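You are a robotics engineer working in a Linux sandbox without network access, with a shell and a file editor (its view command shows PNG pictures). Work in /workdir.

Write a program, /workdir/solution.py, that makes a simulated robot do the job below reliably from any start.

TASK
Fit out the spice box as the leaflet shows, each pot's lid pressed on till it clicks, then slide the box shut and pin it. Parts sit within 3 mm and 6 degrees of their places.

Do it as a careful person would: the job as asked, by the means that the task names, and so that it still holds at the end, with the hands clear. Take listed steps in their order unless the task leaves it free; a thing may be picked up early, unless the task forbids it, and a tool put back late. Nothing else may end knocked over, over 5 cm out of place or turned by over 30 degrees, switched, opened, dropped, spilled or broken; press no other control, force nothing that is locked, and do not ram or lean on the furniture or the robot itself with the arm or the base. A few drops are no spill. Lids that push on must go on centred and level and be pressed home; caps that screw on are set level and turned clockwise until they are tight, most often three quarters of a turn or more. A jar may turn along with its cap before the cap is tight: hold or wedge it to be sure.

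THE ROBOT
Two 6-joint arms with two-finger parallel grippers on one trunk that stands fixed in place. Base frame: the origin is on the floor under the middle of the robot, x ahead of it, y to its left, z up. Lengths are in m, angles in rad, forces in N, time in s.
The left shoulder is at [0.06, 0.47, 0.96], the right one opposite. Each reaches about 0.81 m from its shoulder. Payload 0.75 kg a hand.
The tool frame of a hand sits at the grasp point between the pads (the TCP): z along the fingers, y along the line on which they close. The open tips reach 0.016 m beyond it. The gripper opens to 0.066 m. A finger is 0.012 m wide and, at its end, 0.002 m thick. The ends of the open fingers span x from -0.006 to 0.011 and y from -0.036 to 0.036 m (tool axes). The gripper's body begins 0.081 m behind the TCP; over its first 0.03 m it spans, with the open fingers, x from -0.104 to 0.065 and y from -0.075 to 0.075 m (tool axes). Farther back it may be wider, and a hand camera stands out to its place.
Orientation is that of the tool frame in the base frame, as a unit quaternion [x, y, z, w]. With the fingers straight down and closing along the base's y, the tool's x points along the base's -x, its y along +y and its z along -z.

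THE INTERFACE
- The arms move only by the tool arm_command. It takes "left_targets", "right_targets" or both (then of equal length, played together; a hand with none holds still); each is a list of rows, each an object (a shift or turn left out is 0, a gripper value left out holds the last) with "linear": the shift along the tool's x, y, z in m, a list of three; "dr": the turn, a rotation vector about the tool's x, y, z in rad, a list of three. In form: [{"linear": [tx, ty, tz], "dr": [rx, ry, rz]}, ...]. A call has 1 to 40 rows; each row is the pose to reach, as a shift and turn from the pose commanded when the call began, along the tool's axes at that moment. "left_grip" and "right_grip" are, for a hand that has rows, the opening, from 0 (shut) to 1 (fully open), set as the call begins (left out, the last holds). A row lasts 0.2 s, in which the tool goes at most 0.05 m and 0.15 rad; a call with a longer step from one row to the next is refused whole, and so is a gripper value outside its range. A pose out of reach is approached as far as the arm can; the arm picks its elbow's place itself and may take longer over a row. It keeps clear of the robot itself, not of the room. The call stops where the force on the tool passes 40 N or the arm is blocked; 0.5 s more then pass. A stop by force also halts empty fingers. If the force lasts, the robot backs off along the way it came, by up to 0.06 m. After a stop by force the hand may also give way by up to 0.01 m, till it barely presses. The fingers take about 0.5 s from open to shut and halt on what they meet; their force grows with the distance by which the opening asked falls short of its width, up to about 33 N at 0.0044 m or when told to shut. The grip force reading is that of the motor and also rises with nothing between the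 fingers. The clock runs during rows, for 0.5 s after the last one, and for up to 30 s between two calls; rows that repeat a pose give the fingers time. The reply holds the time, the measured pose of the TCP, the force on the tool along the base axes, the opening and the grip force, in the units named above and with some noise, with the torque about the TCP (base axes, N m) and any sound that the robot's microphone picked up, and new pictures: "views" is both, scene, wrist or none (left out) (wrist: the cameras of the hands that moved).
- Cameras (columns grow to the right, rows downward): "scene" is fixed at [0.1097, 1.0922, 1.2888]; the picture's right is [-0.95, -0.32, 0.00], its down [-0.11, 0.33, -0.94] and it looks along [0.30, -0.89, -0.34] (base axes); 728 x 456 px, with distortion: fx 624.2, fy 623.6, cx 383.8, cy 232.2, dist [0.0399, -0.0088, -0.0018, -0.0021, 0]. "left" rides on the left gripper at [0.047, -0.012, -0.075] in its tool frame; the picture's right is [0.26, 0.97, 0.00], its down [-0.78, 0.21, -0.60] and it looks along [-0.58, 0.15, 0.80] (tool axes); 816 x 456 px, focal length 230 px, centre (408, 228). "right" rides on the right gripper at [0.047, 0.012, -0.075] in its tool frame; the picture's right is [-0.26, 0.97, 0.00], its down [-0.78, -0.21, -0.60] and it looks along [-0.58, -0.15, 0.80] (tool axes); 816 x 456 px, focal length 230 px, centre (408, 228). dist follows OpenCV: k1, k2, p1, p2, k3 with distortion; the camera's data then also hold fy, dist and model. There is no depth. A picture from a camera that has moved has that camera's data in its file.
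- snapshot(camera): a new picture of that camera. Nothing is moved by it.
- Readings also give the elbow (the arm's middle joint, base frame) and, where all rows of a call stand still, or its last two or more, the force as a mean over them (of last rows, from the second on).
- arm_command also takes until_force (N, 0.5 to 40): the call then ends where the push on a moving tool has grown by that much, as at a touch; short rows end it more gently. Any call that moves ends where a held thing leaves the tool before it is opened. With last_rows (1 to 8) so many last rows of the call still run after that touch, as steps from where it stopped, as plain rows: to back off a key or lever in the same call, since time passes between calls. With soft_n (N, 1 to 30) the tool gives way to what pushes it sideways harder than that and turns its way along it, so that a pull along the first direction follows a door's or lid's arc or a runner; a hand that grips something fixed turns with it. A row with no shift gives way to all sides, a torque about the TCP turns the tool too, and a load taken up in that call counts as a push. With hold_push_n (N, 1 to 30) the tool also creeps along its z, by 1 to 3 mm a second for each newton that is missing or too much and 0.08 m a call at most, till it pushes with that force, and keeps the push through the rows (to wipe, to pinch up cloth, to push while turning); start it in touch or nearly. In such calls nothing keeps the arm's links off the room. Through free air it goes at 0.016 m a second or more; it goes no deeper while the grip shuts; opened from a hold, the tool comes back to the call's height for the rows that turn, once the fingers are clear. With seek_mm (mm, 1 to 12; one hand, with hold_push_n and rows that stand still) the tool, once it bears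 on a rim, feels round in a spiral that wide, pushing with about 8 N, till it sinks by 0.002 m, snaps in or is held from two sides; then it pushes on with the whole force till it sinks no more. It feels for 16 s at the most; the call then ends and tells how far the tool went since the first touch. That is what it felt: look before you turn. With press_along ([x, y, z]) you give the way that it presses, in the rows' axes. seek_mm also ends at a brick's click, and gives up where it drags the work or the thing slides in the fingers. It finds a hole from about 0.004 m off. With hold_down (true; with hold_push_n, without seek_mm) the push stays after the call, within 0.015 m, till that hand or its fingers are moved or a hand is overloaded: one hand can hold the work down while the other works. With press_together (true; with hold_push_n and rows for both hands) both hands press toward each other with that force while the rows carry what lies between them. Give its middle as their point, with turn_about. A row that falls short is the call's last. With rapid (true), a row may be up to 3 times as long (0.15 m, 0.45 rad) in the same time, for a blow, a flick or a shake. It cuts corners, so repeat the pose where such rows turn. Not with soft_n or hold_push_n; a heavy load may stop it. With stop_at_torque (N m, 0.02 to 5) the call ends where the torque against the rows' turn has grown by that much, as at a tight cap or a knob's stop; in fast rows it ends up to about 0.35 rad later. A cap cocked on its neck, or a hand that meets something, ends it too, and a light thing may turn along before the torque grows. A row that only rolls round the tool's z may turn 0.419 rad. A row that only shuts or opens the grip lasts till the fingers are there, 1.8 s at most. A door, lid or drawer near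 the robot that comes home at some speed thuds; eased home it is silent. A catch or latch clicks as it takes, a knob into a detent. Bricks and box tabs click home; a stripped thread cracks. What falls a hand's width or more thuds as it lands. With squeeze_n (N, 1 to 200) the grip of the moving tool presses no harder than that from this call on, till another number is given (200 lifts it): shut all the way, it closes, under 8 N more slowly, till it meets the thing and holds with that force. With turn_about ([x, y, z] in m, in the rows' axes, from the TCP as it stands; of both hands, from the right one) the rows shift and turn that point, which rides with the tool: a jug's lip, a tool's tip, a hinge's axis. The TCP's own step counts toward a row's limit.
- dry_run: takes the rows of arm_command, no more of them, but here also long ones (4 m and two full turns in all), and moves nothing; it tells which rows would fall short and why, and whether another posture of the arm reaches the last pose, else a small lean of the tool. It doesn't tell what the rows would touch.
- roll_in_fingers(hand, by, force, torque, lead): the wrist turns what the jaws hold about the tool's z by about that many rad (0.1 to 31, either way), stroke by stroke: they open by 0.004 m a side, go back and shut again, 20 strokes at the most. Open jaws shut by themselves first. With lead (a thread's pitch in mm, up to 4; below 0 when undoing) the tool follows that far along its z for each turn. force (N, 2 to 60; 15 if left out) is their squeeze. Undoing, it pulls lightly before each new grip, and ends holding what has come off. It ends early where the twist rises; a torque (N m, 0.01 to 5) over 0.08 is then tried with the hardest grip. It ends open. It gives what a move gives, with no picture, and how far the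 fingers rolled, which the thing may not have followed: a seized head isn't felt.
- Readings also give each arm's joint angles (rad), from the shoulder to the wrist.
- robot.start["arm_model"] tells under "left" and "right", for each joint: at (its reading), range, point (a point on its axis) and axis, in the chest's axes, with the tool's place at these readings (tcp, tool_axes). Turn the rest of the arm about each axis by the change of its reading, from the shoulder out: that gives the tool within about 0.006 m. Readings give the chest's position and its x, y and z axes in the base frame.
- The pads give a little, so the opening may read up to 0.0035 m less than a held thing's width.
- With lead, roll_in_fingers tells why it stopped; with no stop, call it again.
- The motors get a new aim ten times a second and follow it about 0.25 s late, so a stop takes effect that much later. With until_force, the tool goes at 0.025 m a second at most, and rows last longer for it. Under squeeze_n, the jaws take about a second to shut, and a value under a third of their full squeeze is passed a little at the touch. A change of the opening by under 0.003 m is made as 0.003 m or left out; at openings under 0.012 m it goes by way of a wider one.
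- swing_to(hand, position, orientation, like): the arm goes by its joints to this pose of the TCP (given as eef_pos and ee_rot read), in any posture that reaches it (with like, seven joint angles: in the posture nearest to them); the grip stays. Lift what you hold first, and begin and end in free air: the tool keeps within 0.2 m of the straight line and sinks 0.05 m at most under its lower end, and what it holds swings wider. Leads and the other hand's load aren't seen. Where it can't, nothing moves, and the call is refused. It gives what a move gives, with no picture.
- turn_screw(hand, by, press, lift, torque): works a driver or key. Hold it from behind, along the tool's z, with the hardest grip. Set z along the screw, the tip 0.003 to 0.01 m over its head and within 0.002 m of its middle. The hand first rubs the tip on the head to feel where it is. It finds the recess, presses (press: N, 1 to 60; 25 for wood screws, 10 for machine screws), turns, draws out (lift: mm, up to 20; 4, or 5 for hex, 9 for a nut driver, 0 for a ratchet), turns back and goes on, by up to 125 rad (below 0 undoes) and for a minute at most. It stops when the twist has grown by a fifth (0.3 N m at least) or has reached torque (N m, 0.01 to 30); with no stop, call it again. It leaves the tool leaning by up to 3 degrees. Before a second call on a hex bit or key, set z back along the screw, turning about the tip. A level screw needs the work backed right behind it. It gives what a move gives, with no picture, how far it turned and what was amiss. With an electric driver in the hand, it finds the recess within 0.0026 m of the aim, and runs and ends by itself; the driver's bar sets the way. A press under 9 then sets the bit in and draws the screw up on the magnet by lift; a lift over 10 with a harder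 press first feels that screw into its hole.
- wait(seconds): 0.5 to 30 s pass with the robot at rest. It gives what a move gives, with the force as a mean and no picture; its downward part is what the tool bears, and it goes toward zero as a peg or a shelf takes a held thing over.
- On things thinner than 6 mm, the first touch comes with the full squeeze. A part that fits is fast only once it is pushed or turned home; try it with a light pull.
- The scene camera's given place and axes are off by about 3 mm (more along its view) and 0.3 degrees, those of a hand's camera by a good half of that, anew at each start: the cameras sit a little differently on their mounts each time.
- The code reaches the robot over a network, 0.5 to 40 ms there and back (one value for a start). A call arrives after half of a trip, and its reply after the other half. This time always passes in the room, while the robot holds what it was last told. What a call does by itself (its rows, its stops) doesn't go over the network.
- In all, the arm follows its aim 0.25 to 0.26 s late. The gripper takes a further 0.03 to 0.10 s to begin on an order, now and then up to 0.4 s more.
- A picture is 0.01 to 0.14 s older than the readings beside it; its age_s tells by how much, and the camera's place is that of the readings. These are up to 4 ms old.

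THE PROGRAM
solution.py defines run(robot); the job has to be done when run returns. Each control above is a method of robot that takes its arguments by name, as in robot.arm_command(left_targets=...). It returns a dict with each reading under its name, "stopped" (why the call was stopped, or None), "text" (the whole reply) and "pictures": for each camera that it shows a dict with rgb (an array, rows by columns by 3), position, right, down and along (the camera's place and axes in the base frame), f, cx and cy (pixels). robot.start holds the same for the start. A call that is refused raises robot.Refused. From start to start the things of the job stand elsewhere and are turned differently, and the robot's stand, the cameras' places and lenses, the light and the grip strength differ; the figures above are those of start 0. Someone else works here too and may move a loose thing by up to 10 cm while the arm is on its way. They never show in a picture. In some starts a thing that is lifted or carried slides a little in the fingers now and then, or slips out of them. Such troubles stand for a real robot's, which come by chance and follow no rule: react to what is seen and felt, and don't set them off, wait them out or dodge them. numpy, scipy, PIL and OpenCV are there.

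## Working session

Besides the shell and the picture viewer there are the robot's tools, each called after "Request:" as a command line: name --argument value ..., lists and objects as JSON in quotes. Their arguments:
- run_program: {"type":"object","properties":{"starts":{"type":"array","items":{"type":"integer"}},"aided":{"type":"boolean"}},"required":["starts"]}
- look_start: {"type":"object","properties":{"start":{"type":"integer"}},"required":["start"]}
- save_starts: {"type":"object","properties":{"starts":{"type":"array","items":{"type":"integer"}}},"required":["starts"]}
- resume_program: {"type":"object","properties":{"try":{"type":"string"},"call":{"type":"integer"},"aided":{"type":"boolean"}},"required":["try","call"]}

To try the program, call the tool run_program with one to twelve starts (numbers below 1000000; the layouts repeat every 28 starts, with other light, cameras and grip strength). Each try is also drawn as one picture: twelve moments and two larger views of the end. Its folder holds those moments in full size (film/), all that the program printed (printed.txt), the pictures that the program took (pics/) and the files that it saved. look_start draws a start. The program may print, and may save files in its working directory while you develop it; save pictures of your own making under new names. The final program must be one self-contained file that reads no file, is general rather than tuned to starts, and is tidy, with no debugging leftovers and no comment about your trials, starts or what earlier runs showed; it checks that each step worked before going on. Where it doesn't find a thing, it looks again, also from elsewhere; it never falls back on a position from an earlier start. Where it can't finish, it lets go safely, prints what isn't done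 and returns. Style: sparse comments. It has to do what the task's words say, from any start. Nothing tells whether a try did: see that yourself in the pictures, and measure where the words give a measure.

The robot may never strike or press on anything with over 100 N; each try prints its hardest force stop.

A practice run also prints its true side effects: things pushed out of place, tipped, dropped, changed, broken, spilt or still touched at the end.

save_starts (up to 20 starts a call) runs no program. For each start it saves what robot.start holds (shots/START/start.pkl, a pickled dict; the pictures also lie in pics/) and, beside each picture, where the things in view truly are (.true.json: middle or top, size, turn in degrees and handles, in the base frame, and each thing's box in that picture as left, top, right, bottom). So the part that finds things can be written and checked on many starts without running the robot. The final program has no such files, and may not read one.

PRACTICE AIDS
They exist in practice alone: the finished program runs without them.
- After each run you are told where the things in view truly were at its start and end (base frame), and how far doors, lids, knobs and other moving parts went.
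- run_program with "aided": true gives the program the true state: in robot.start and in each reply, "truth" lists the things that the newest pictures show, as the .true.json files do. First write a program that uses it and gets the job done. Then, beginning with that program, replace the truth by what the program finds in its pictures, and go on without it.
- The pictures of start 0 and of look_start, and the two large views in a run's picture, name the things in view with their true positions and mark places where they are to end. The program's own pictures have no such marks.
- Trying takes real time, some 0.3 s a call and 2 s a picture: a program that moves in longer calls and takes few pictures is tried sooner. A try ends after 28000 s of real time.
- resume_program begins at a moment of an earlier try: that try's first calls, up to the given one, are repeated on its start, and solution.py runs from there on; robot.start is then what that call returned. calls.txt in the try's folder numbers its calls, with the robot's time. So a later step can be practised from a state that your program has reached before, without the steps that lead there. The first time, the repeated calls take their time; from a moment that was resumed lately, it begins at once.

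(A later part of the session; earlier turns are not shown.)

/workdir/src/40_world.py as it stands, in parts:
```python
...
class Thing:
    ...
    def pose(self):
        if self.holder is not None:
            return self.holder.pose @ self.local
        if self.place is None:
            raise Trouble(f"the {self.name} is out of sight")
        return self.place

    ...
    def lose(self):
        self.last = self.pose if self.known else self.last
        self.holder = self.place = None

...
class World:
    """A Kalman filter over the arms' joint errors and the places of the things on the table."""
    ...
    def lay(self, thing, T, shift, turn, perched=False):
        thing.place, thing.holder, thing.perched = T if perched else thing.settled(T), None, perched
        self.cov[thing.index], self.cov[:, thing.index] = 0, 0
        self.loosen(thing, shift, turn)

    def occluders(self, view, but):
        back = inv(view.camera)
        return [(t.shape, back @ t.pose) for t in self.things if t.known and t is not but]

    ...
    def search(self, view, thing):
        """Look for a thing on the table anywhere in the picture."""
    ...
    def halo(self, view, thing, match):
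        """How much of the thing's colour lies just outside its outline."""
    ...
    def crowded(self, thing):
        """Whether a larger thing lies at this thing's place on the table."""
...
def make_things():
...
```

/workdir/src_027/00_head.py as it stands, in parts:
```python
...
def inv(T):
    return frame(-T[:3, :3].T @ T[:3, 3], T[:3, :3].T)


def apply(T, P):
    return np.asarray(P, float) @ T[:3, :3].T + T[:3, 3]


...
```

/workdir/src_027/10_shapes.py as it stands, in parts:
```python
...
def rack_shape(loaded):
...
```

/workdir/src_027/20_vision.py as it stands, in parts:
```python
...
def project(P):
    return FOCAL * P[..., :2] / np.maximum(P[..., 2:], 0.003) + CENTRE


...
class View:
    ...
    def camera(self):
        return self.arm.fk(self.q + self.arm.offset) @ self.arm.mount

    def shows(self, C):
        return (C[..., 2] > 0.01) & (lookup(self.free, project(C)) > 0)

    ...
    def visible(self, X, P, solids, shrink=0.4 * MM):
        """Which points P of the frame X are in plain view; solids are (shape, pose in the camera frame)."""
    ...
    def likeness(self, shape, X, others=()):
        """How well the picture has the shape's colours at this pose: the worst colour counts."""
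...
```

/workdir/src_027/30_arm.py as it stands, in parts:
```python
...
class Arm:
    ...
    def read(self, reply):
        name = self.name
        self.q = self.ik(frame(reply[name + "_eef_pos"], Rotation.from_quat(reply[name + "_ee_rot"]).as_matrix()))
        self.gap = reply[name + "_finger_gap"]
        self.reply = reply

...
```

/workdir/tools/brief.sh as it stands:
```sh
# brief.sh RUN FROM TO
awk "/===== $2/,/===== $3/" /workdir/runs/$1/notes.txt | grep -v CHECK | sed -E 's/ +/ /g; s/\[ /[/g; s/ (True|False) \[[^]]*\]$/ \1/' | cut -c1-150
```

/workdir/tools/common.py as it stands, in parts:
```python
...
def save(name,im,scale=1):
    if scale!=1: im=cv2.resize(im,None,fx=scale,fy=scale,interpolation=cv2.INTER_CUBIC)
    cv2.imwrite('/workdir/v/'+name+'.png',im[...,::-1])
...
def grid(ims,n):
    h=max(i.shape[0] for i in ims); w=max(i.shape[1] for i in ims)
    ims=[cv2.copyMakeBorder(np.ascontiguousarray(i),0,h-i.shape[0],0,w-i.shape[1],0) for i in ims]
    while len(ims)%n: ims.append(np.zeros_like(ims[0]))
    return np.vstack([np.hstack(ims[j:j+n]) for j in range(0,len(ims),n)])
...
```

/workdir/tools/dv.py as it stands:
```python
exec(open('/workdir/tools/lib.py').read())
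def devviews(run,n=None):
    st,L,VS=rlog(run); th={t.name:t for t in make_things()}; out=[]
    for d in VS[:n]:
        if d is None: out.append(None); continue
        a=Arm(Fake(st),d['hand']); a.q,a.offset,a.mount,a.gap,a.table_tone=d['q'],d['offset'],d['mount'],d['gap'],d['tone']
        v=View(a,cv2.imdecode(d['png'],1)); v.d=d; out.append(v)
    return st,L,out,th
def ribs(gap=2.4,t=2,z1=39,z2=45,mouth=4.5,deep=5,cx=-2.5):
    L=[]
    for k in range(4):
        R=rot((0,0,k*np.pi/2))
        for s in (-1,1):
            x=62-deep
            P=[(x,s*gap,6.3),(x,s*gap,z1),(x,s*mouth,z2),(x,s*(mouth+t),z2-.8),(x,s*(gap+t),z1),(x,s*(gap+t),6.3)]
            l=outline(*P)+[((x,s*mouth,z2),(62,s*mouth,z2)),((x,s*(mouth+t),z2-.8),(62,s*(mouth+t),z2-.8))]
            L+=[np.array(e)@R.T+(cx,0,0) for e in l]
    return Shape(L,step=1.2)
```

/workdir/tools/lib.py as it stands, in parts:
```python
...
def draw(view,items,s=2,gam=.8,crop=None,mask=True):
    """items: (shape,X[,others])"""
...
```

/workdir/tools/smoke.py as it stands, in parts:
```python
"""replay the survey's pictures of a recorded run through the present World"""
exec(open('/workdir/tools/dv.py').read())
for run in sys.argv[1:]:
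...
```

Request:
run_program --starts '[152,153,154,155,156,157,158,159,160,161,162,163]'

```text
start 152: the program ran to its end; ended at 1759 s after 890 calls; force stops 0; side effects: none; picture: runs/028_start152/film.png
truly, at the start (base frame, m): spice box middle [0.463, -0.236, 0.774], turned 105.0 degrees; slotted divider middle [0.585, -0.35, 0.765], turned -90.0 degrees; slotted divider middle [0.625, -0.35, 0.765], turned -90.0 degrees; red spice pot middle [0.61, -0.133, 0.756], turned -130.0 degrees; yellow spice pot middle [0.452, 0.096, 0.756], turned -169.0 degrees; green spice pot middle [0.632, 0.191, 0.756], turned 106.0 degrees; blue spice pot middle [0.555, 0.011, 0.756], turned -46.0 degrees; sliding lid middle [0.463, -0.445, 0.749], turned -119.0 degrees; locking pin middle [0.652, -0.376, 0.747], turned 20.0 degrees; red pot lid middle [0.411, -0.084, 0.751], turned -8.0 degrees; yellow pot lid middle [0.518, 0.247, 0.751], turned -91.0 degrees; green pot lid middle [0.464, 0.325, 0.751], turned 129.0 degrees; blue pot lid middle [0.381, 0.175, 0.751], turned 33.0 degrees
truly, at the end (base frame, m): spice box middle [0.448, -0.24, 0.774], turned 113.0 degrees; sliding lid middle [0.447, -0.237, 0.806], turned 113.0 degrees; locking pin middle [0.422, -0.179, 0.807], turned 112.0 degrees; blue pot lid middle [0.466, -0.2, 0.783], turned -98.0 degrees
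troubles: ['the pin is nowhere to be seen', 'the pin is nowhere to be seen', 'the pin is nowhere to be seen', 'the lower divider does not go in', 'the right arm was stopped: stopped in row 7 (right hand): the held thing left the tool; the commanded pose is now the measured one']

start 153: the program ran to its end; ended at 1158 s after 671 calls; force stops 0; side effects: none; picture: runs/028_start153/film.png
truly, at the start (base frame, m): spice box middle [0.463, -0.116, 0.774], turned -91.0 degrees; slotted divider middle [0.535, -0.35, 0.765], turned -90.0 degrees; slotted divider middle [0.575, -0.35, 0.765], turned -90.0 degrees; red spice pot middle [0.605, -0.099, 0.756], turned 27.0 degrees; yellow spice pot middle [0.582, 0.063, 0.756], turned 1.0 degrees; green spice pot middle [0.392, 0.318, 0.756], turned 141.0 degrees; blue spice pot middle [0.491, 0.259, 0.756], turned 83.0 degrees; sliding lid middle [0.406, -0.393, 0.749], turned 2.0 degrees; locking pin middle [0.369, -0.262, 0.747], turned -171.0 degrees; red pot lid middle [0.483, 0.034, 0.751], turned -29.0 degrees; yellow pot lid middle [0.345, -0.151, 0.751], turned -167.0 degrees; green pot lid middle [0.529, 0.166, 0.751], turned 79.0 degrees; blue pot lid middle [0.389, 0.157, 0.751], turned -14.0 degrees; leaflet middle [0.781, -0.191, 0.873], turned -91.0 degrees
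truly, at the end (base frame, m): spice box middle [0.415, -0.398, 0.774], turned 93.0 degrees; sliding lid middle [0.414, -0.395, 0.806], turned 92.0 degrees; locking pin middle [0.412, -0.331, 0.807], turned 61.0 degrees; blue pot lid middle [0.445, -0.366, 0.783], turned 48.0 degrees
troubles: []

start 154: the program ran to its end; ended at 1299 s after 719 calls; force stops 0; side effects: none; picture: runs/028_start154/film.png
truly, at the start (base frame, m): spice box middle [0.495, -0.107, 0.774], turned 143.0 degrees; slotted divider middle [0.535, -0.3, 0.765], turned -90.0 degrees; slotted divider middle [0.575, -0.3, 0.765], turned -90.0 degrees; red spice pot middle [0.414, 0.206, 0.756], turned 101.0 degrees; yellow spice pot middle [0.332, 0.236, 0.756], turned -149.0 degrees; green spice pot middle [0.646, 0.203, 0.756], turned 11.0 degrees; blue spice pot middle [0.378, 0.075, 0.756], turned 78.0 degrees; sliding lid middle [0.42, -0.417, 0.749], turned -62.0 degrees; locking pin middle [0.412, -0.252, 0.747], turned -9.0 degrees; red pot lid middle [0.52, 0.364, 0.751], turned -80.0 degrees; yellow pot lid middle [0.549, 0.043, 0.751], turned -81.0 degrees; green pot lid middle [0.426, 0.289, 0.751], turned 71.0 degrees; blue pot lid middle [0.549, 0.268, 0.751], turned -58.0 degrees
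truly, at the end (base frame, m): spice box middle [0.399, -0.104, 0.774], turned -105.0 degrees; slotted divider middle [0.4, -0.101, 0.765], turned 165.0 degrees; sliding lid middle [0.398, -0.106, 0.806], turned -105.0 degrees; locking pin middle [0.382, -0.167, 0.807], turned 87.0 degrees; red pot lid middle [0.439, -0.077, 0.783], turned -170.0 degrees; blue pot lid middle [0.359, -0.124, 0.783], turned -165.0 degrees
troubles: []

start 155: the program ran to its end; ended at 1210 s after 681 calls; force stops 0; side effects: none; picture: runs/028_start155/film.png
truly, at the start (base frame, m): spice box middle [0.456, -0.117, 0.774], turned -59.0 degrees; slotted divider middle [0.585, -0.3, 0.765], turned -90.0 degrees; slotted divider middle [0.625, -0.3, 0.765], turned -90.0 degrees; red spice pot middle [0.527, 0.071, 0.756], turned -147.0 degrees; yellow spice pot middle [0.68, 0.198, 0.756], turned -41.0 degrees; green spice pot middle [0.591, 0.265, 0.756], turned 16.0 degrees; blue spice pot middle [0.628, -0.08, 0.756], turned 101.0 degrees; sliding lid middle [0.453, -0.397, 0.749], turned -51.0 degrees; locking pin middle [0.488, -0.261, 0.747], turned -164.0 degrees; red pot lid middle [0.411, 0.254, 0.751], turned 164.0 degrees; yellow pot lid middle [0.61, 0.083, 0.751], turned -17.0 degrees; green pot lid middle [0.426, 0.108, 0.751], turned -161.0 degrees; blue pot lid middle [0.645, 0.359, 0.751], turned 159.0 degrees
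truly, at the end (base frame, m): spice box middle [0.433, -0.382, 0.774], turned 91.0 degrees; sliding lid middle [0.433, -0.379, 0.806], turned 91.0 degrees; locking pin middle [0.432, -0.315, 0.807], turned 59.0 degrees; blue pot lid middle [0.464, -0.353, 0.783], turned 70.0 degrees
troubles: []

start 156: the program ran to its end; ended at 1213 s after 693 calls; force stops 0; side effects: none; picture: runs/028_start156/film.png
truly, at the start (base frame, m): spice box middle [0.448, -0.147, 0.774], turned 19.0 degrees; slotted divider middle [0.585, -0.3, 0.765], turned -90.0 degrees; slotted divider middle [0.625, -0.3, 0.765], turned -90.0 degrees; red spice pot middle [0.598, -0.084, 0.756], turned 18.0 degrees; yellow spice pot middle [0.601, 0.109, 0.756], turned -30.0 degrees; green spice pot middle [0.503, 0.37, 0.756], turned 50.0 degrees; blue spice pot middle [0.473, 0.12, 0.756], turned -81.0 degrees; sliding lid middle [0.445, -0.345, 0.749], turned -178.0 degrees; locking pin middle [0.501, -0.437, 0.747], turned 135.0 degrees; red pot lid middle [0.436, 0.033, 0.751], turned -164.0 degrees; yellow pot lid middle [0.527, 0.221, 0.751], turned -79.0 degrees; green pot lid middle [0.523, 0.004, 0.751], turned 90.0 degrees; blue pot lid middle [0.606, 0.34, 0.751], turned 141.0 degrees; leaflet middle [0.779, -0.117, 0.873], turned -87.0 degrees
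truly, at the end (base frame, m): spice box middle [0.447, -0.278, 0.774], turned 107.0 degrees; sliding lid middle [0.447, -0.276, 0.806], turned 107.0 degrees; locking pin middle [0.428, -0.214, 0.807], turned 76.0 degrees; blue pot lid middle [0.469, -0.241, 0.783], turned 127.0 degrees
troubles: []

start 157: the program ran to its end; ended at 1174 s after 684 calls; force stops 0; side effects: none; picture: runs/028_start157/film.png
truly, at the start (base frame, m): spice box middle [0.539, -0.064, 0.774], turned 16.0 degrees; slotted divider middle [0.535, -0.3, 0.765], turned -90.0 degrees; slotted divider middle [0.575, -0.3, 0.765], turned -90.0 degrees; red spice pot middle [0.348, -0.187, 0.756], turned -143.0 degrees; yellow spice pot middle [0.637, 0.212, 0.756], turned 50.0 degrees; green spice pot middle [0.479, 0.108, 0.756], turned 161.0 degrees; blue spice pot middle [0.392, 0.048, 0.756], turned -7.0 degrees; sliding lid middle [0.42, -0.443, 0.749], turned 179.0 degrees; locking pin middle [0.622, -0.391, 0.747], turned 65.0 degrees; red pot lid middle [0.522, 0.309, 0.751], turned -113.0 degrees; yellow pot lid middle [0.497, 0.213, 0.751], turned 48.0 degrees; green pot lid middle [0.429, 0.33, 0.751], turned 1.0 degrees; blue pot lid middle [0.401, 0.249, 0.751], turned 21.0 degrees
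truly, at the end (base frame, m): spice box middle [0.452, -0.13, 0.774], turned 135.0 degrees; slotted divider middle [0.454, -0.131, 0.765], turned 135.0 degrees; slotted divider middle [0.454, -0.131, 0.765], turned -135.0 degrees; sliding lid middle [0.45, -0.128, 0.806], turned 135.0 degrees; locking pin middle [0.405, -0.082, 0.807], turned 124.0 degrees; red pot lid middle [0.455, -0.177, 0.783], turned -116.0 degrees; yellow pot lid middle [0.41, -0.131, 0.783], turned -38.0 degrees; green pot lid middle [0.5, -0.131, 0.783], turned -133.0 degrees; blue pot lid middle [0.453, -0.087, 0.783], turned -94.0 degrees
troubles: ['the fingers came down on something at the pin']

start 158: the program ran to its end; ended at 1325 s after 784 calls; force stops 0; side effects: none; picture: runs/028_start158/film.png
truly, at the start (base frame, m): spice box middle [0.46, -0.073, 0.774], turned -90.0 degrees; slotted divider middle [0.535, -0.3, 0.765], turned -90.0 degrees; slotted divider middle [0.575, -0.3, 0.765], turned -90.0 degrees; red spice pot middle [0.564, 0.369, 0.756], turned 39.0 degrees; yellow spice pot middle [0.682, 0.143, 0.756], turned -30.0 degrees; green spice pot middle [0.423, 0.145, 0.756], turned 114.0 degrees; blue spice pot middle [0.348, 0.153, 0.756], turned 86.0 degrees; sliding lid middle [0.426, -0.26, 0.749], turned 56.0 degrees; locking pin middle [0.461, -0.413, 0.747], turned 40.0 degrees; red pot lid middle [0.564, 0.096, 0.751], turned 75.0 degrees; yellow pot lid middle [0.586, -0.041, 0.751], turned 1.0 degrees; green pot lid middle [0.535, 0.176, 0.751], turned -174.0 degrees; blue pot lid middle [0.353, 0.057, 0.751], turned -121.0 degrees; leaflet middle [0.745, -0.176, 0.873], turned -87.0 degrees
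truly, at the end (base frame, m): spice box middle [0.404, -0.239, 0.774], turned 107.0 degrees; sliding lid middle [0.402, -0.237, 0.806], turned 107.0 degrees; locking pin middle [0.383, -0.176, 0.807], turned 94.0 degrees; green pot lid middle [0.445, -0.263, 0.783], turned 80.0 degrees
troubles: ['the red pot lid did not click']

start 159: the program ran to its end; ended at 1250 s after 685 calls; force stops 0; side effects: none; picture: runs/028_start159/film.png
truly, at the start (base frame, m): spice box middle [0.422, 0.011, 0.774], turned -103.0 degrees; slotted divider middle [0.535, -0.25, 0.765], turned -90.0 degrees; slotted divider middle [0.575, -0.25, 0.765], turned -90.0 degrees; red spice pot middle [0.592, -0.062, 0.756], turned 104.0 degrees; yellow spice pot middle [0.595, 0.175, 0.756], turned -2.0 degrees; green spice pot middle [0.508, 0.208, 0.756], turned 113.0 degrees; blue spice pot middle [0.442, -0.15, 0.756], turned 94.0 degrees; sliding lid middle [0.412, -0.269, 0.749], turned -7.0 degrees; locking pin middle [0.759, -0.313, 0.747], turned -74.0 degrees; red pot lid middle [0.368, 0.405, 0.751], turned -101.0 degrees; yellow pot lid middle [0.424, 0.183, 0.751], turned -129.0 degrees; green pot lid middle [0.492, 0.328, 0.751], turned 44.0 degrees; blue pot lid middle [0.604, 0.267, 0.751], turned 105.0 degrees
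truly, at the end (base frame, m): spice box middle [0.383, -0.315, 0.774], turned 92.0 degrees; sliding lid middle [0.382, -0.313, 0.806], turned 92.0 degrees; locking pin middle [0.38, -0.249, 0.807], turned 51.0 degrees; blue pot lid middle [0.414, -0.285, 0.783], turned 1.0 degrees
troubles: []

start 160: the program ran to its end; ended at 1248 s after 673 calls; force stops 0; side effects: none; picture: runs/028_start160/film.png
truly, at the start (base frame, m): spice box middle [0.523, -0.041, 0.774], turned 37.0 degrees; slotted divider middle [0.535, -0.3, 0.765], turned -90.0 degrees; slotted divider middle [0.575, -0.3, 0.765], turned -90.0 degrees; red spice pot middle [0.345, 0.331, 0.756], turned 72.0 degrees; yellow spice pot middle [0.401, 0.116, 0.756], turned -99.0 degrees; green spice pot middle [0.528, 0.25, 0.756], turned 3.0 degrees; blue spice pot middle [0.369, 0.232, 0.756], turned 101.0 degrees; sliding lid middle [0.416, -0.322, 0.749], turned 53.0 degrees; locking pin middle [0.517, -0.462, 0.747], turned 79.0 degrees; red pot lid middle [0.551, 0.118, 0.751], turned -125.0 degrees; yellow pot lid middle [0.471, 0.169, 0.751], turned 2.0 degrees; green pot lid middle [0.52, 0.368, 0.751], turned -6.0 degrees; blue pot lid middle [0.448, 0.27, 0.751], turned 176.0 degrees; leaflet middle [0.759, -0.15, 0.873], turned -87.0 degrees
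truly, at the end (base frame, m): spice box middle [0.381, -0.108, 0.774], turned -90.0 degrees; slotted divider middle [0.381, -0.105, 0.765], turned 180.0 degrees; sliding lid middle [0.381, -0.11, 0.806], turned -91.0 degrees; locking pin middle [0.38, -0.174, 0.807], turned 100.0 degrees; red pot lid middle [0.414, -0.074, 0.783], turned -155.0 degrees; yellow pot lid middle [0.412, -0.138, 0.783], turned -59.0 degrees; blue pot lid middle [0.35, -0.138, 0.783], turned 26.0 degrees
troubles: []

start 161: the program ran to its end; ended at 1256 s after 703 calls; force stops 0; side effects: none; picture: runs/028_start161/film.png
truly, at the start (base frame, m): spice box middle [0.494, -0.131, 0.774], turned -134.0 degrees; slotted divider middle [0.535, -0.35, 0.765], turned -90.0 degrees; slotted divider middle [0.575, -0.35, 0.765], turned -90.0 degrees; red spice pot middle [0.625, 0.134, 0.756], turned 178.0 degrees; yellow spice pot middle [0.362, 0.087, 0.756], turned 139.0 degrees; green spice pot middle [0.344, -0.105, 0.756], turned 159.0 degrees; blue spice pot middle [0.58, 0.234, 0.756], turned 26.0 degrees; sliding lid middle [0.409, -0.458, 0.749], turned 53.0 degrees; locking pin middle [0.672, -0.525, 0.747], turned -151.0 degrees; red pot lid middle [0.336, 0.254, 0.751], turned -157.0 degrees; yellow pot lid middle [0.543, 0.042, 0.751], turned -162.0 degrees; green pot lid middle [0.481, 0.122, 0.751], turned 3.0 degrees; blue pot lid middle [0.427, 0.254, 0.751], turned -2.0 degrees
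truly, at the end (base frame, m): spice box middle [0.4, -0.273, 0.774], turned 106.0 degrees; sliding lid middle [0.399, -0.27, 0.806], turned 106.0 degrees; locking pin middle [0.381, -0.21, 0.807], turned 92.0 degrees; blue pot lid middle [0.422, -0.237, 0.783], turned 58.0 degrees
troubles: ['the right arm was stopped: stopped in row 12 (right hand): the held thing left the tool; the commanded pose is now the measured one']

start 162: the program ran to its end; ended at 1242 s after 695 calls; force stops 0; side effects: none; picture: runs/028_start162/film.png
truly, at the start (base frame, m): spice box middle [0.429, -0.158, 0.774], turned -13.0 degrees; slotted divider middle [0.535, -0.35, 0.765], turned -90.0 degrees; slotted divider middle [0.575, -0.35, 0.765], turned -90.0 degrees; red spice pot middle [0.488, 0.15, 0.756], turned 3.0 degrees; yellow spice pot middle [0.376, 0.264, 0.756], turned 7.0 degrees; green spice pot middle [0.38, 0.184, 0.756], turned 18.0 degrees; blue spice pot middle [0.385, -0.011, 0.756], turned 78.0 degrees; sliding lid middle [0.407, -0.351, 0.749], turned -91.0 degrees; locking pin middle [0.489, -0.514, 0.747], turned 79.0 degrees; red pot lid middle [0.577, 0.136, 0.751], turned 32.0 degrees; yellow pot lid middle [0.568, -0.194, 0.751], turned 55.0 degrees; green pot lid middle [0.619, -0.109, 0.751], turned -179.0 degrees; blue pot lid middle [0.516, 0.293, 0.751], turned 65.0 degrees
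truly, at the end (base frame, m): spice box middle [0.395, -0.175, 0.774], turned -105.0 degrees; sliding lid middle [0.394, -0.177, 0.806], turned -106.0 degrees; blue pot lid middle [0.355, -0.195, 0.783], turned -91.0 degrees
troubles: ['the blue pot lid did not click']

start 163: the program ran to its end; ended at 1161 s after 696 calls; force stops 0; side effects: none; picture: runs/028_start163/film.png
truly, at the start (base frame, m): spice box middle [0.414, -0.106, 0.774], turned 169.0 degrees; slotted divider middle [0.535, -0.35, 0.765], turned -90.0 degrees; slotted divider middle [0.575, -0.35, 0.765], turned -90.0 degrees; red spice pot middle [0.578, -0.072, 0.756], turned -40.0 degrees; yellow spice pot middle [0.418, 0.241, 0.756], turned 154.0 degrees; green spice pot middle [0.423, 0.072, 0.756], turned 34.0 degrees; blue spice pot middle [0.317, 0.058, 0.756], turned -169.0 degrees; sliding lid middle [0.408, -0.442, 0.749], turned -111.0 degrees; locking pin middle [0.521, -0.502, 0.747], turned 75.0 degrees; red pot lid middle [0.684, 0.174, 0.751], turned 170.0 degrees; yellow pot lid middle [0.449, -0.293, 0.751], turned 4.0 degrees; green pot lid middle [0.543, 0.086, 0.751], turned 156.0 degrees; blue pot lid middle [0.53, 0.172, 0.751], turned 98.0 degrees; leaflet middle [0.742, -0.2, 0.873], turned -87.0 degrees
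truly, at the end (base frame, m): spice box middle [0.406, -0.161, 0.774], turned 120.0 degrees; slotted divider middle [0.407, -0.163, 0.765], turned -150.0 degrees; blue spice pot middle [0.418, -0.119, 0.762], turned 139.0 degrees; sliding lid middle [0.404, -0.159, 0.806], turned 120.0 degrees; green pot lid middle [0.451, -0.174, 0.783], turned 64.0 degrees; blue pot lid middle [0.418, -0.119, 0.783], turned 27.0 degrees
troubles: []
```

```bash
cd /workdir; for s in 162 163; do bash tools/brief.sh 028_start$s "pin it" "xx" | tail -8; done; for s in 152 157 158 161 162; do echo == $s; grep -B7 -A3 TROUBLE runs/028_start$s/notes.txt | sed -E 's/ +/ /g; s/\[ /[/g' | cut -c1-170 | tail -42; done
```

```text
[687 v200] rel [-0.3 0.2 0.3 8. 6.6 -11.9] False
[690 v201] locate pin q 0.48 seen 0.57 like 0.17 [-0.4 -0.2 0.1 3.6 0.2 -0. ]
[690 v201] confirm pin False
[692 v202] locate pin q 0.60 seen 0.84 like 0.17 [-0.1 -0.8 0.1 2.1 0.7 0. ]
[692 v202] confirm pin False
[694 v203] locate pin q 0.73 seen 0.61 like 0.17 [0.1 -1.2 0. 0.4 0.3 -0. ]
[694 v203] confirm pin True
[695 v203] real 1426 s
[688 v181] rel [0.2 0.6 0.4 8. 0.4 -6. ] True
[689 v181] push 2 [-0.1 0.1 0.3 -3.7 -3.8 3.3]
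[690 v181] push 5 [0.1 0.6 0.2 -8.8 -7.2 9.5]
[692 v182] feel pin q 0.57 0.67 seen 0.17 gap 12.5 [-0.5 0.4 2.4 -0.4 19.3 0.4]
[692 v182] rel [-0.3 0.3 -0.2 2.8 2.9 -1.7] True
[695 v183] locate pin q 0.71 seen 0.57 like 0.17 [-0.1 0.4 -0.2 -2.8 2.7 0. ]
[695 v183] confirm pin True
[696 v183] real 1304 s
== 152
[92 v38] trace q 0.52 seen 0.77 like 0.74 [771.4 -183.9 773.7 -1218.2 727.1 1606.5]
[92 v38] trace q 0.56 seen 0.85 like 0.75 [771.4 -183.9 773.7 -1218.2 727.1 1606.5]
[114 v48] TROUBLE the pin is nowhere to be seen
[124 v52] guess pin [37. 37. 37. 32.]
[124 v52] trace q 0.52 seen 0.54 like 0.71 [759.2 -186.3 780.4 -1368.4 1036.3 1337.6]
[124 v52] trace q 0.49 seen 1.00 like 0.71 [759.2 -186.3 780.4 -1368.4 1036.3 1337.6]
[124 v52] trace q 0.41 seen 1.00 like 0.73 [759.2 -186.3 780.4 -1368.4 1036.3 1337.6]
[124 v52] trace q 0.56 seen 1.00 like 0.72 [759.2 -186.3 780.4 -1368.4 1036.3 1337.6]
[147 v62] TROUBLE the pin is nowhere to be seen
[155 v66] guess pin [33. 32. 31. 30.]
[155 v66] trace q 0.50 seen 0.44 like 0.74 [732.6 -204.6 796. -1353.2 1132.9 1325.3]
[155 v66] trace q 0.43 seen 1.00 like 0.77 [732.6 -204.6 796. -1353.2 1132.9 1325.3]
[155 v66] trace q 0.50 seen 0.91 like 0.75 [732.6 -204.6 796. -1353.2 1132.9 1325.3]
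[155 v66] trace q 0.54 seen 1.00 like 0.74 [732.6 -204.6 796. -1353.2 1132.9 1325.3]
[177 v76] TROUBLE the pin is nowhere to be seen
[185 v80] guess pin [36. 32. 32. 32.]
[185 v80] trace q 0.55 seen 0.56 like 0.72 [762. -187.2 779.2 -1325.9 1041.6 1363.6]
[185 v80] trace q 0.56 seen 1.00 like 0.69 [762. -187.2 779.2 -1325.9 1041.6 1363.6]
--
[205 v85] feel lower divider q 0.71 0.72 seen 0.35 gap 3.0 [3. 0.3 0.6 -2.1 2.4 -17.4]
[205 v85] rel [-0.7 0.5 67.8 -2.3 0.2 4.4] True [463. -235.3 1827.8]
[207 v86] feel lower divider q 0.75 0.76 seen 0.35 gap 3.0 [3. 0.3 0.6 -2.5 3.2 -15.9]
[207 v86] rel [0.1 1. 45.4 2.1 3.2 2.1] True [462.7 -235.4 1827.8]
[209 v87] feel lower divider q 0.76 0.76 seen 0.35 gap 3.0 [2.9 0.3 0.6 -6.6 3.7 2.6]
[209 v87] rel [-0.3 -0.6 44.3 7. -3.2 -81.1] True [462.1 -235.5 1877.4]
[209 v87] stuck
[212 v87] TROUBLE the lower divider does not go in
[216 v88] feel lower divider q 0.79 0.80 seen 0.36 gap 3.0 [4. 0.4 0.6 -2.3 3.3 -17.4]
[218 v89] feel lower divider q 0.80 0.88 seen 0.37 gap 3.0 [0.7 0.5 0.5 -2.3 4. -7.1]
[218 v89] rel [4.6 0.4 8.4 -4.9 0.3 -16.4] True [461.8 -235.8 1894.9]
--
[766 v235] relocate pin present inf ('right', np.float64(3.67), 1.74, array([470., -466., -1309.]), 'total 1.58')
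[768 v236] take pin True [0. -0. -0. -3.9 0. 0. ]
[774 v237] take pin True [0. 0.1 0. -5.5 0. 0. ]
[779 v237] err [-1.3 0.1 -2.4 -1. 4.7 1.3]
[780 v237] gap 12.4 [2.4 0.5 3. -1. -12.5 2.3]
[782 v238] feel pin q 0.82 0.84 seen 0.74 gap 12.7 [0.5 -0.1 -2. 0.2 -7.9 9.4]
[783 v238] >> stopped in row 7 (right hand): the held thing left the tool; the commanded pose is now the measured one ['stopped in row 7 (right hand): the held thing left
[783 v238] TROUBLE the right arm was stopped: stopped in row 7 (right hand): the held thing left the tool; the commanded pose is now the measured one
[793 v242] guess pin [50. 50. 50. 50.]
[793 v242] trace q 0.64 seen 1.00 like 0.79 [616.8 -366. 766.6 705.1 1445.5 -631.6]
[793 v242] trace q 0.62 seen 1.00 like 0.56 [616.8 -366. 766.6 705.1 1445.5 -631.6]
== 157
[618 v171] CHECK 12
[619 v171] fetch pin None
[619 v171] relocate pin present 11.50 ('right', np.float64(0.78), 0.3, array([476., -432., -1309.]), 'total 1.55')
[621 v172] track rack q 0.88 seen 0.18 like 0.00 False
[621 v172] take pin True [0. 0.1 0.1 0. -0. -0. ]
[624 v173] track rack q 0.83 seen 0.18 like 0.00 False
[624 v173] take pin True [0. 0.1 0. -0.4 -0. 0. ]
[625 v173] TROUBLE the fingers came down on something at the pin
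[626 v173] fetch pin None
[626 v173] relocate pin present 11.50 ('right', np.float64(0.78), 0.3, array([476., -432., -1309.]), 'total 1.55')
[628 v174] track rack q 0.85 seen 0.16 like 0.00 False
== 158
[422 v117] push 8 [0.5 0.3 -1.6 0. 4.5 -1.9]
[423 v117] push 14 [0.6 0.3 -1.1 -2.1 4.2 2. ]
[424 v117] push 20 [0.3 0.6 -0.7 -1.9 2.2 2. ]
[425 v117] push 26 [0.4 0.8 -0.3 -2.2 4.2 8.1]
[426 v117] push 30 [0.3 0.7 0.1 -4.3 3.9 8. ]
[428 v118] feel red pot lid q 0.66 0.64 seen 0.43 gap 12.4 [3. 1. 2.2 -1.5 20.1 0.4]
[428 v118] rel [-2.3 1. 0.7 -3.1 -14. -1.7] True [405.9 -243.1 1843.7]
[428 v118] TROUBLE the red pot lid did not click
[430 v119] feel red pot lid q 0.46 0.50 seen 0.62 gap 12.4 [3.7 0.5 -1.1 -5.9 24.8 0.9]
[432 v120] feel red pot lid q 0.32 0.34 seen 0.61 gap 12.4 [1. 0.3 0. -4.7 16. 0.6]
[436 v120] fetch red pot lid (np.float64(0.22), 0.0)
== 161
[65 v32] track green pot q 0.75 seen 0.31 like 0.25 False
[65 v32] take box True [-0.1 0. 0. 0. 0. 0.1]
[70 v32] err [-2.2 -0.5 -2.6 -6.5 4. 3.5]
[71 v32] gap 8.7 [-1.7 -1. -2.9 -5.6 6.6 3.4]
[73 v33] feel box q 0.79 0.79 seen 0.57 gap 8.7 [1.9 -0.2 2.9 -33. 0.5 -0. ]
[73 v33] track green pot q 0.75 seen 0.32 like 0.38 False
[74 v33] >> stopped in row 12 (right hand): the held thing left the tool; the commanded pose is now the measured one ['stopped in row 12 (right hand): the held thing left
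[74 v33] TROUBLE the right arm was stopped: stopped in row 12 (right hand): the held thing left the tool; the commanded pose is now the measured one
[78 v34] relocate box present inf ('right', np.float64(0.09), 0.0, array([410. , -270. , 1832.6]), 'total 0.70')
[80 v35] take box True [-0.2 -0. 0. 0. 0. 0.9]
[85 v36] take box True [-0.2 -0.1 0. 0. 0. 1.2]
== 162
[509 v153] push 8 [-2.8 -1. -4.6 -15.6 3.1 16.3]
[510 v153] push 14 [-2.8 -0.8 -4.7 -18.2 1.6 20.1]
[511 v153] push 20 [-2.8 -0.5 -4.4 -24.2 -5.2 32. ]
[512 v153] push 26 [-2.7 -0.2 -4.1 -28. -10.7 43.9]
[513 v153] push 30 [-2.6 -0.1 -4. -28.4 -12.6 45.9]
[515 v154] feel blue pot lid q 0.45 0.50 seen 0.27 gap 12.4 [-1.3 0.5 -1.9 -5.8 61.7 0.6]
[515 v154] rel [2.7 1.9 4.8 9.8 -2.2 -7.8] True [399.2 -174. -1833.9]
[515 v154] TROUBLE the blue pot lid did not click
[517 v155] feel blue pot lid q 0.41 0.41 seen 0.58 gap 12.4 [1.1 0.2 -3.5 -5.3 44. 0.8]
[519 v156] feel blue pot lid q 0.49 0.49 seen 0.58 gap 12.4 [-1. 0.2 1. 1.6 39.6 -0.5]
[522 v156] put_down stuck [-0.3 0.2 -8.7 -1.1 1.8 -0.9]
```

View /workdir/runs/028_start163/film.png

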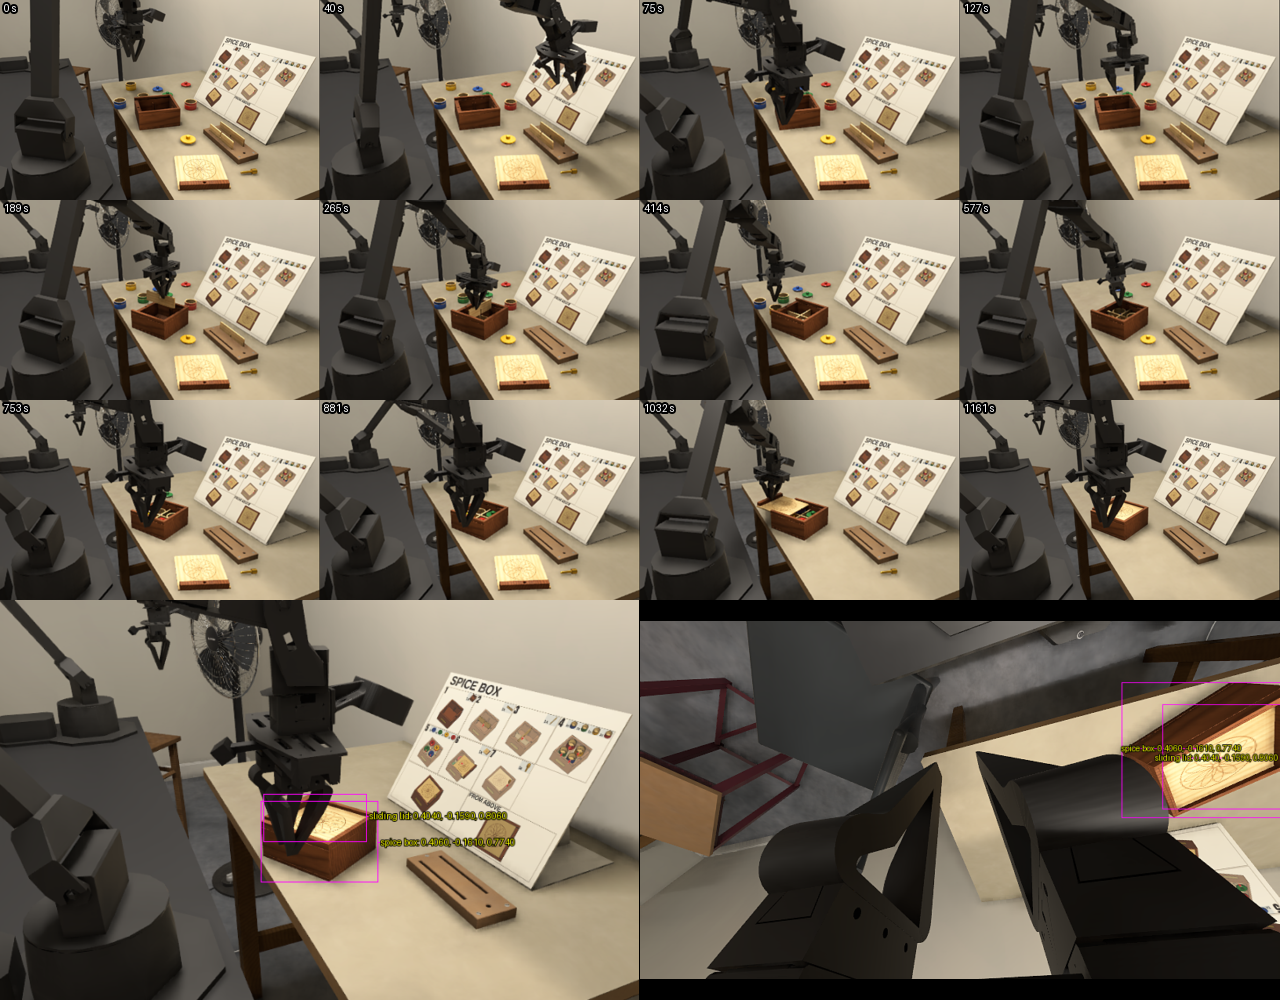

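```bash
cd /workdir; export OMP_NUM_THREADS=1 OPENBLAS_NUM_THREADS=1; ls runs/028_start152/pics | tail -3; cat > tools/ends.py <<'E'
"""last picture of each run of a batch"""
import sys,glob,cv2,numpy as np
ims=[]
for d in sorted(glob.glob('/workdir/runs/%s_*'%sys.argv[1])):
    f=sorted(glob.glob(d+'/pics/*.png'),key=lambda f:int(f.split('/')[-1].split('_')[0]))[-1]
    im=cv2.imread(f)[0:330,208:608].copy(); cv2.putText(im,d.split('start')[-1],(4,18),0,.6,(0,255,255),2); ims.append(im)
while len(ims)%4: ims.append(0*ims[0])
cv2.imwrite('/workdir/v/a.png',np.vstack([np.hstack(ims[k:k+4]) for k in range(0,len(ims),4)]))
E
python3 tools/ends.py 028; grep -n "pin" runs/028_start152/notes.txt | sed -E 's/ +/ /g; s/\[ /[/g' | cut -c1-150 | sed -n '1,3p;9,12p' ; sed -n '/185 v80/,/205 v85/p' runs/028_start152/notes.txt | sed -E 's/ +/ /g; s/\[ /[/g' | cut -c1-150 | head -12; sed -n '/===== pin it/,/766 v235/p' runs/028_start152/notes.txt | sed -E 's/ +/ /g; s/\[ /[/g' | cut -c1-150 | head -30
```

```text
946_right.png
949_right.json
949_right.png
8:[60 v29] guess pin [44. 44. 43. 43.]
15:[63 v30] track pin q 0.27 seen 0.22 like 0.58 False
18:[65 v31] track pin q 0.60 seen 0.20 like 0.57 False
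37:[147 v62] TROUBLE the pin is nowhere to be seen
38:[155 v66] guess pin [33. 32. 31. 30.]
43:[177 v76] TROUBLE the pin is nowhere to be seen
44:[185 v80] guess pin [36. 32. 32. 32.]
[185 v80] guess pin [36. 32. 32. 32.]
[185 v80] trace q 0.55 seen 0.56 like 0.72 [762. -187.2 779.2 -1325.9 1041.6 1363.6]
[185 v80] trace q 0.56 seen 1.00 like 0.69 [762. -187.2 779.2 -1325.9 1041.6 1363.6]
[185 v80] trace q 0.63 seen 1.00 like 0.70 [762. -187.2 779.2 -1325.9 1041.6 1363.6]
[185 v80] trace q 0.54 seen 1.00 like 0.68 [762. -187.2 779.2 -1325.9 1041.6 1363.6]
[185 v80] fetch lower divider (np.float64(0.6), 0.32)
[187 v81] take lower divider True [0. -0. 0. 0. 0. -0.1]
[192 v82] track upper divider q 0.90 seen 0.28 like 0.29 False
[192 v82] take lower divider True [0. -0.1 0. 0. 0. -0.2]
[197 v82] err [-0.6 0.4 -0.7 0.6 1.3 -1.2]
[198 v82] gap 3.0 [-0.9 0.1 -1.1 -0.7 5.6 -3.9]
[200 v83] feel lower divider q 0.73 0.77 seen 0.37 gap 3.0 [0.5 0.4 0.6 -16.2 0.9 -17.8]
[765 v235] ===== pin it
[765 v235] CHECK 12
[766 v235] fetch pin None
```

View /workdir/v/a.png

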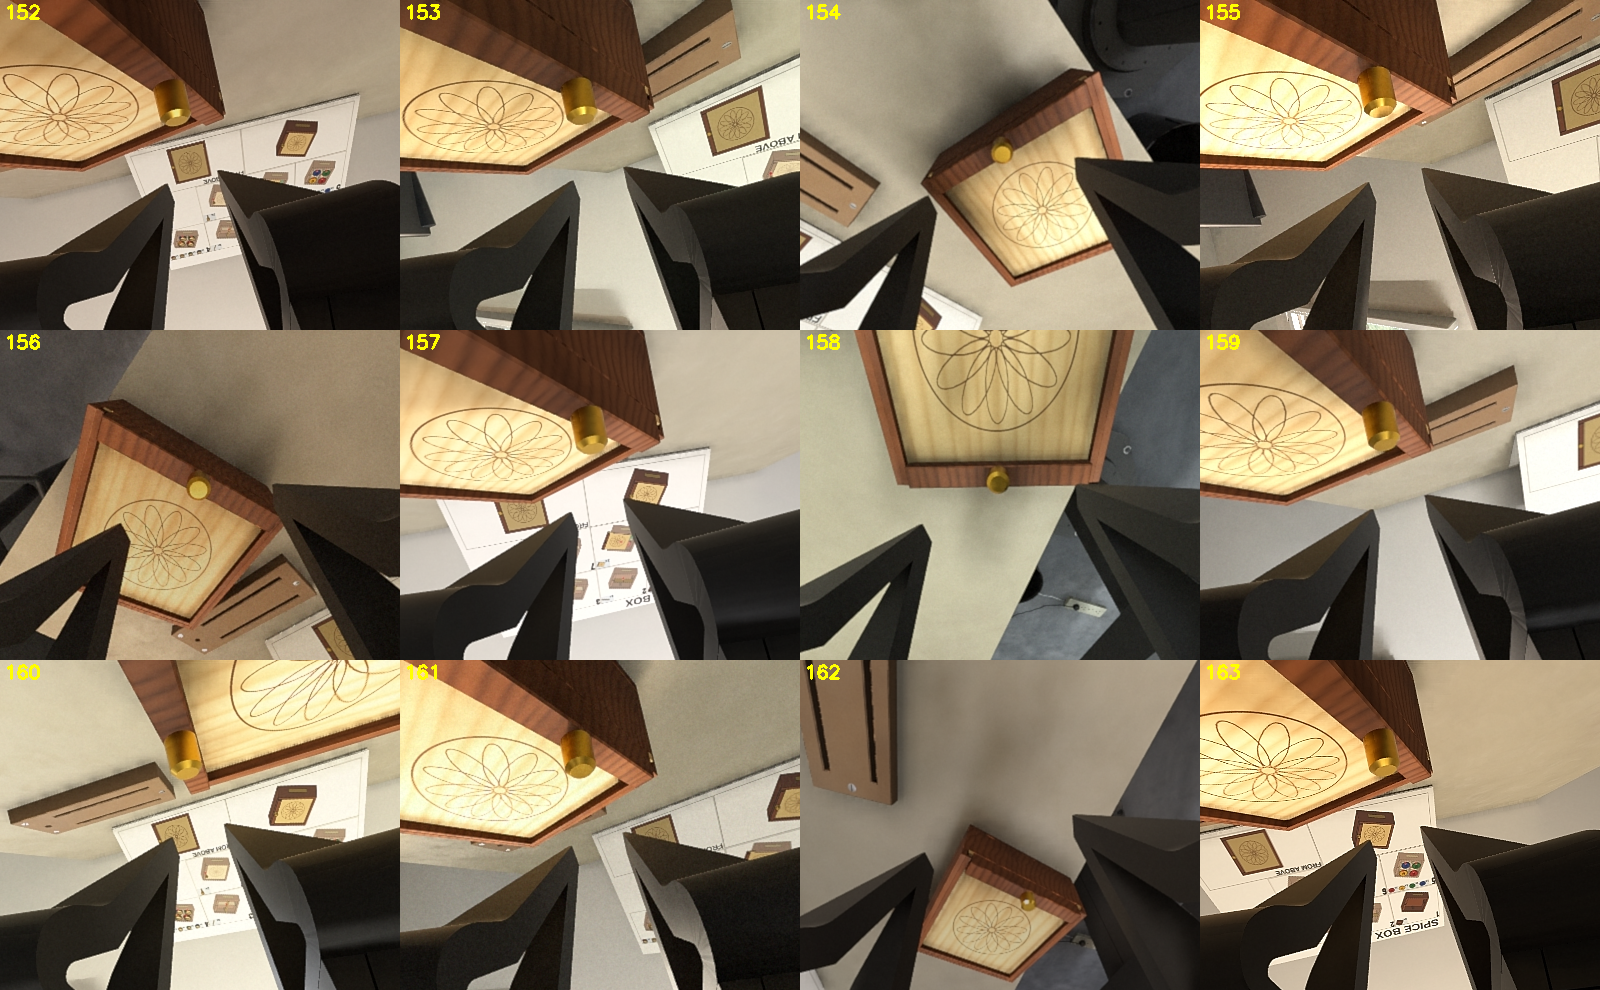

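```bash
cd /workdir; export OMP_NUM_THREADS=1 OPENBLAS_NUM_THREADS=1; cat > /tmp/c1.py <<'E'
exec(open('/workdir/tools/dv.py').read())
st,L,V,th=devviews('028_start152',100)
def world_at(v):
    w=World([v.arm],make_things()); w.cov*=0.01
    for t in w.things:
        if t.name in v.d['X']: w.lay(t,v.camera@v.d['X'][t.name],.002,.02)
    return w,{t.name:t for t in w.things}
ims=[]
for k in range(0,100):
    v=V[k]; w,T=world_at(v); C=apply(inv(v.camera),(0.652,-0.376,0.747))
    if k>24: T['rack'].shape=rack_shape(False)
    was=T['pin'].pose[:3,3].round(3) if T['pin'].known else None; T['pin'].lose()
    if not v.shows(C[None])[0]: continue
    vis=v.visible(np.eye(4),C[None],w.occluders(v,T['pin']))[0]
    w.spy=lambda view,thing,m: print('     ',(view.camera@m.X)[:2,3].round(3),'q %.2f seen %.2f like %.2f halo %.2f'%(m.quality,m.seen,view.likeness(thing.shape,m.X,w.occluders(view,thing)),w.halo(view,thing,m)),w.crowded(thing)) if np.linalg.norm((view.camera@m.X)[:2,3]-(0.652,-0.376))<0.04 and m.quality>.4 else 0
    if vis:
        print(k,project(C).round(),round(np.linalg.norm(C),2),vis,was, w.search(v,T['pin']))
        ims.append(draw(v,[],3,crop=(project(C),300,240),mask=False)); cv2.putText(ims[-1],str(k),(4,18),0,.6,(255,255,0),2)
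    v.cache.clear()
save('a',grid(ims[:20],5))
E
python3 /tmp/c1.py
```

```text
      [ 0.65 -0.36] q 0.73 seen 0.45 like 0.79 halo 0.17 False
      [ 0.65 -0.41] q 0.80 seen 0.53 like 0.36 halo 0.37 False
      [ 0.66 -0.4 ] q 0.69 seen 0.30 like 1.00 halo 0.20 False
6 [442. 106.] 0.33 True None False
      [ 0.65 -0.36] q 0.77 seen 0.44 like 0.81 halo 0.17 False
      [ 0.65 -0.41] q 0.78 seen 0.53 like 0.51 halo 0.36 False
      [ 0.66 -0.4 ] q 0.69 seen 0.30 like 0.99 halo 0.21 False
7 [445. 105.] 0.33 True None False
      [ 0.64 -0.35] q 0.81 seen 0.41 like 0.80 halo 0.14 False
      [ 0.65 -0.38] q 0.69 seen 0.27 like 0.00 halo 0.38 False
24 [444. 235.] 0.29 True None False
      [ 0.64 -0.35] q 0.86 seen 0.41 like 0.83 halo 0.14 False
27 [163.  53.] 0.23 True None False
      [ 0.64 -0.35] q 0.82 seen 0.52 like 0.96 halo 0.12 False
      [ 0.66 -0.38] q 0.51 seen 0.58 like 0.66 halo 0.15 False
      [ 0.65 -0.41] q 0.53 seen 0.50 like 0.50 halo 0.13 False
      [ 0.66 -0.38] q 0.44 seen 0.17 like 0.58 halo 0.41 False
34 [802. 170.] 0.29 True [ 0.6  -0.14  0.75] False
      [ 0.64 -0.36] q 0.86 seen 0.42 like 0.80 halo 0.14 False
37 [159.  52.] 0.25 True None False
      [ 0.64 -0.41] q 0.50 seen 0.46 like 0.70 halo 0.37 False
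      [ 0.64 -0.35] q 0.68 seen 0.47 like 0.67 halo 0.29 False
47 [342. 157.] 0.22 True None True
      [ 0.64 -0.35] q 0.64 seen 0.37 like 0.76 halo 0.15 False
      [ 0.65 -0.38] q 0.64 seen 0.34 like 0.00 halo 0.42 False
61 [335. 191.] 0.28 True None False
      [ 0.64 -0.36] q 0.60 seen 0.72 like 0.27 halo 0.42 False
      [ 0.64 -0.41] q 0.44 seen 0.33 like 0.19 halo 0.35 False
      [ 0.66 -0.4 ] q 0.67 seen 0.66 like 0.44 halo 0.33 False
81 [308. 160.] 0.18 True [ 0.76 -0.19  0.75] False
      [ 0.64 -0.36] q 0.63 seen 0.64 like 0.60 halo 0.19 False
      [ 0.64 -0.41] q 0.79 seen 0.47 like 0.56 halo 0.33 False
      [ 0.62 -0.37] q 0.40 seen 0.57 like 0.78 halo 0.25 False
      [ 0.66 -0.4 ] q 0.65 seen 0.58 like 0.53 halo 0.39 False
82 [294. 169.] 0.16 True [ 0.76 -0.19  0.75] True
      [ 0.64 -0.36] q 0.70 seen 0.55 like 0.56 halo 0.44 False
      [ 0.64 -0.41] q 0.68 seen 0.47 like 0.42 halo 0.36 False
      [ 0.66 -0.4 ] q 0.70 seen 0.61 like 0.44 halo 0.36 False
      [ 0.62 -0.37] q 0.45 seen 0.60 like 0.80 halo 0.26 False
83 [298. 165.] 0.17 True [ 0.76 -0.19  0.75] False
```

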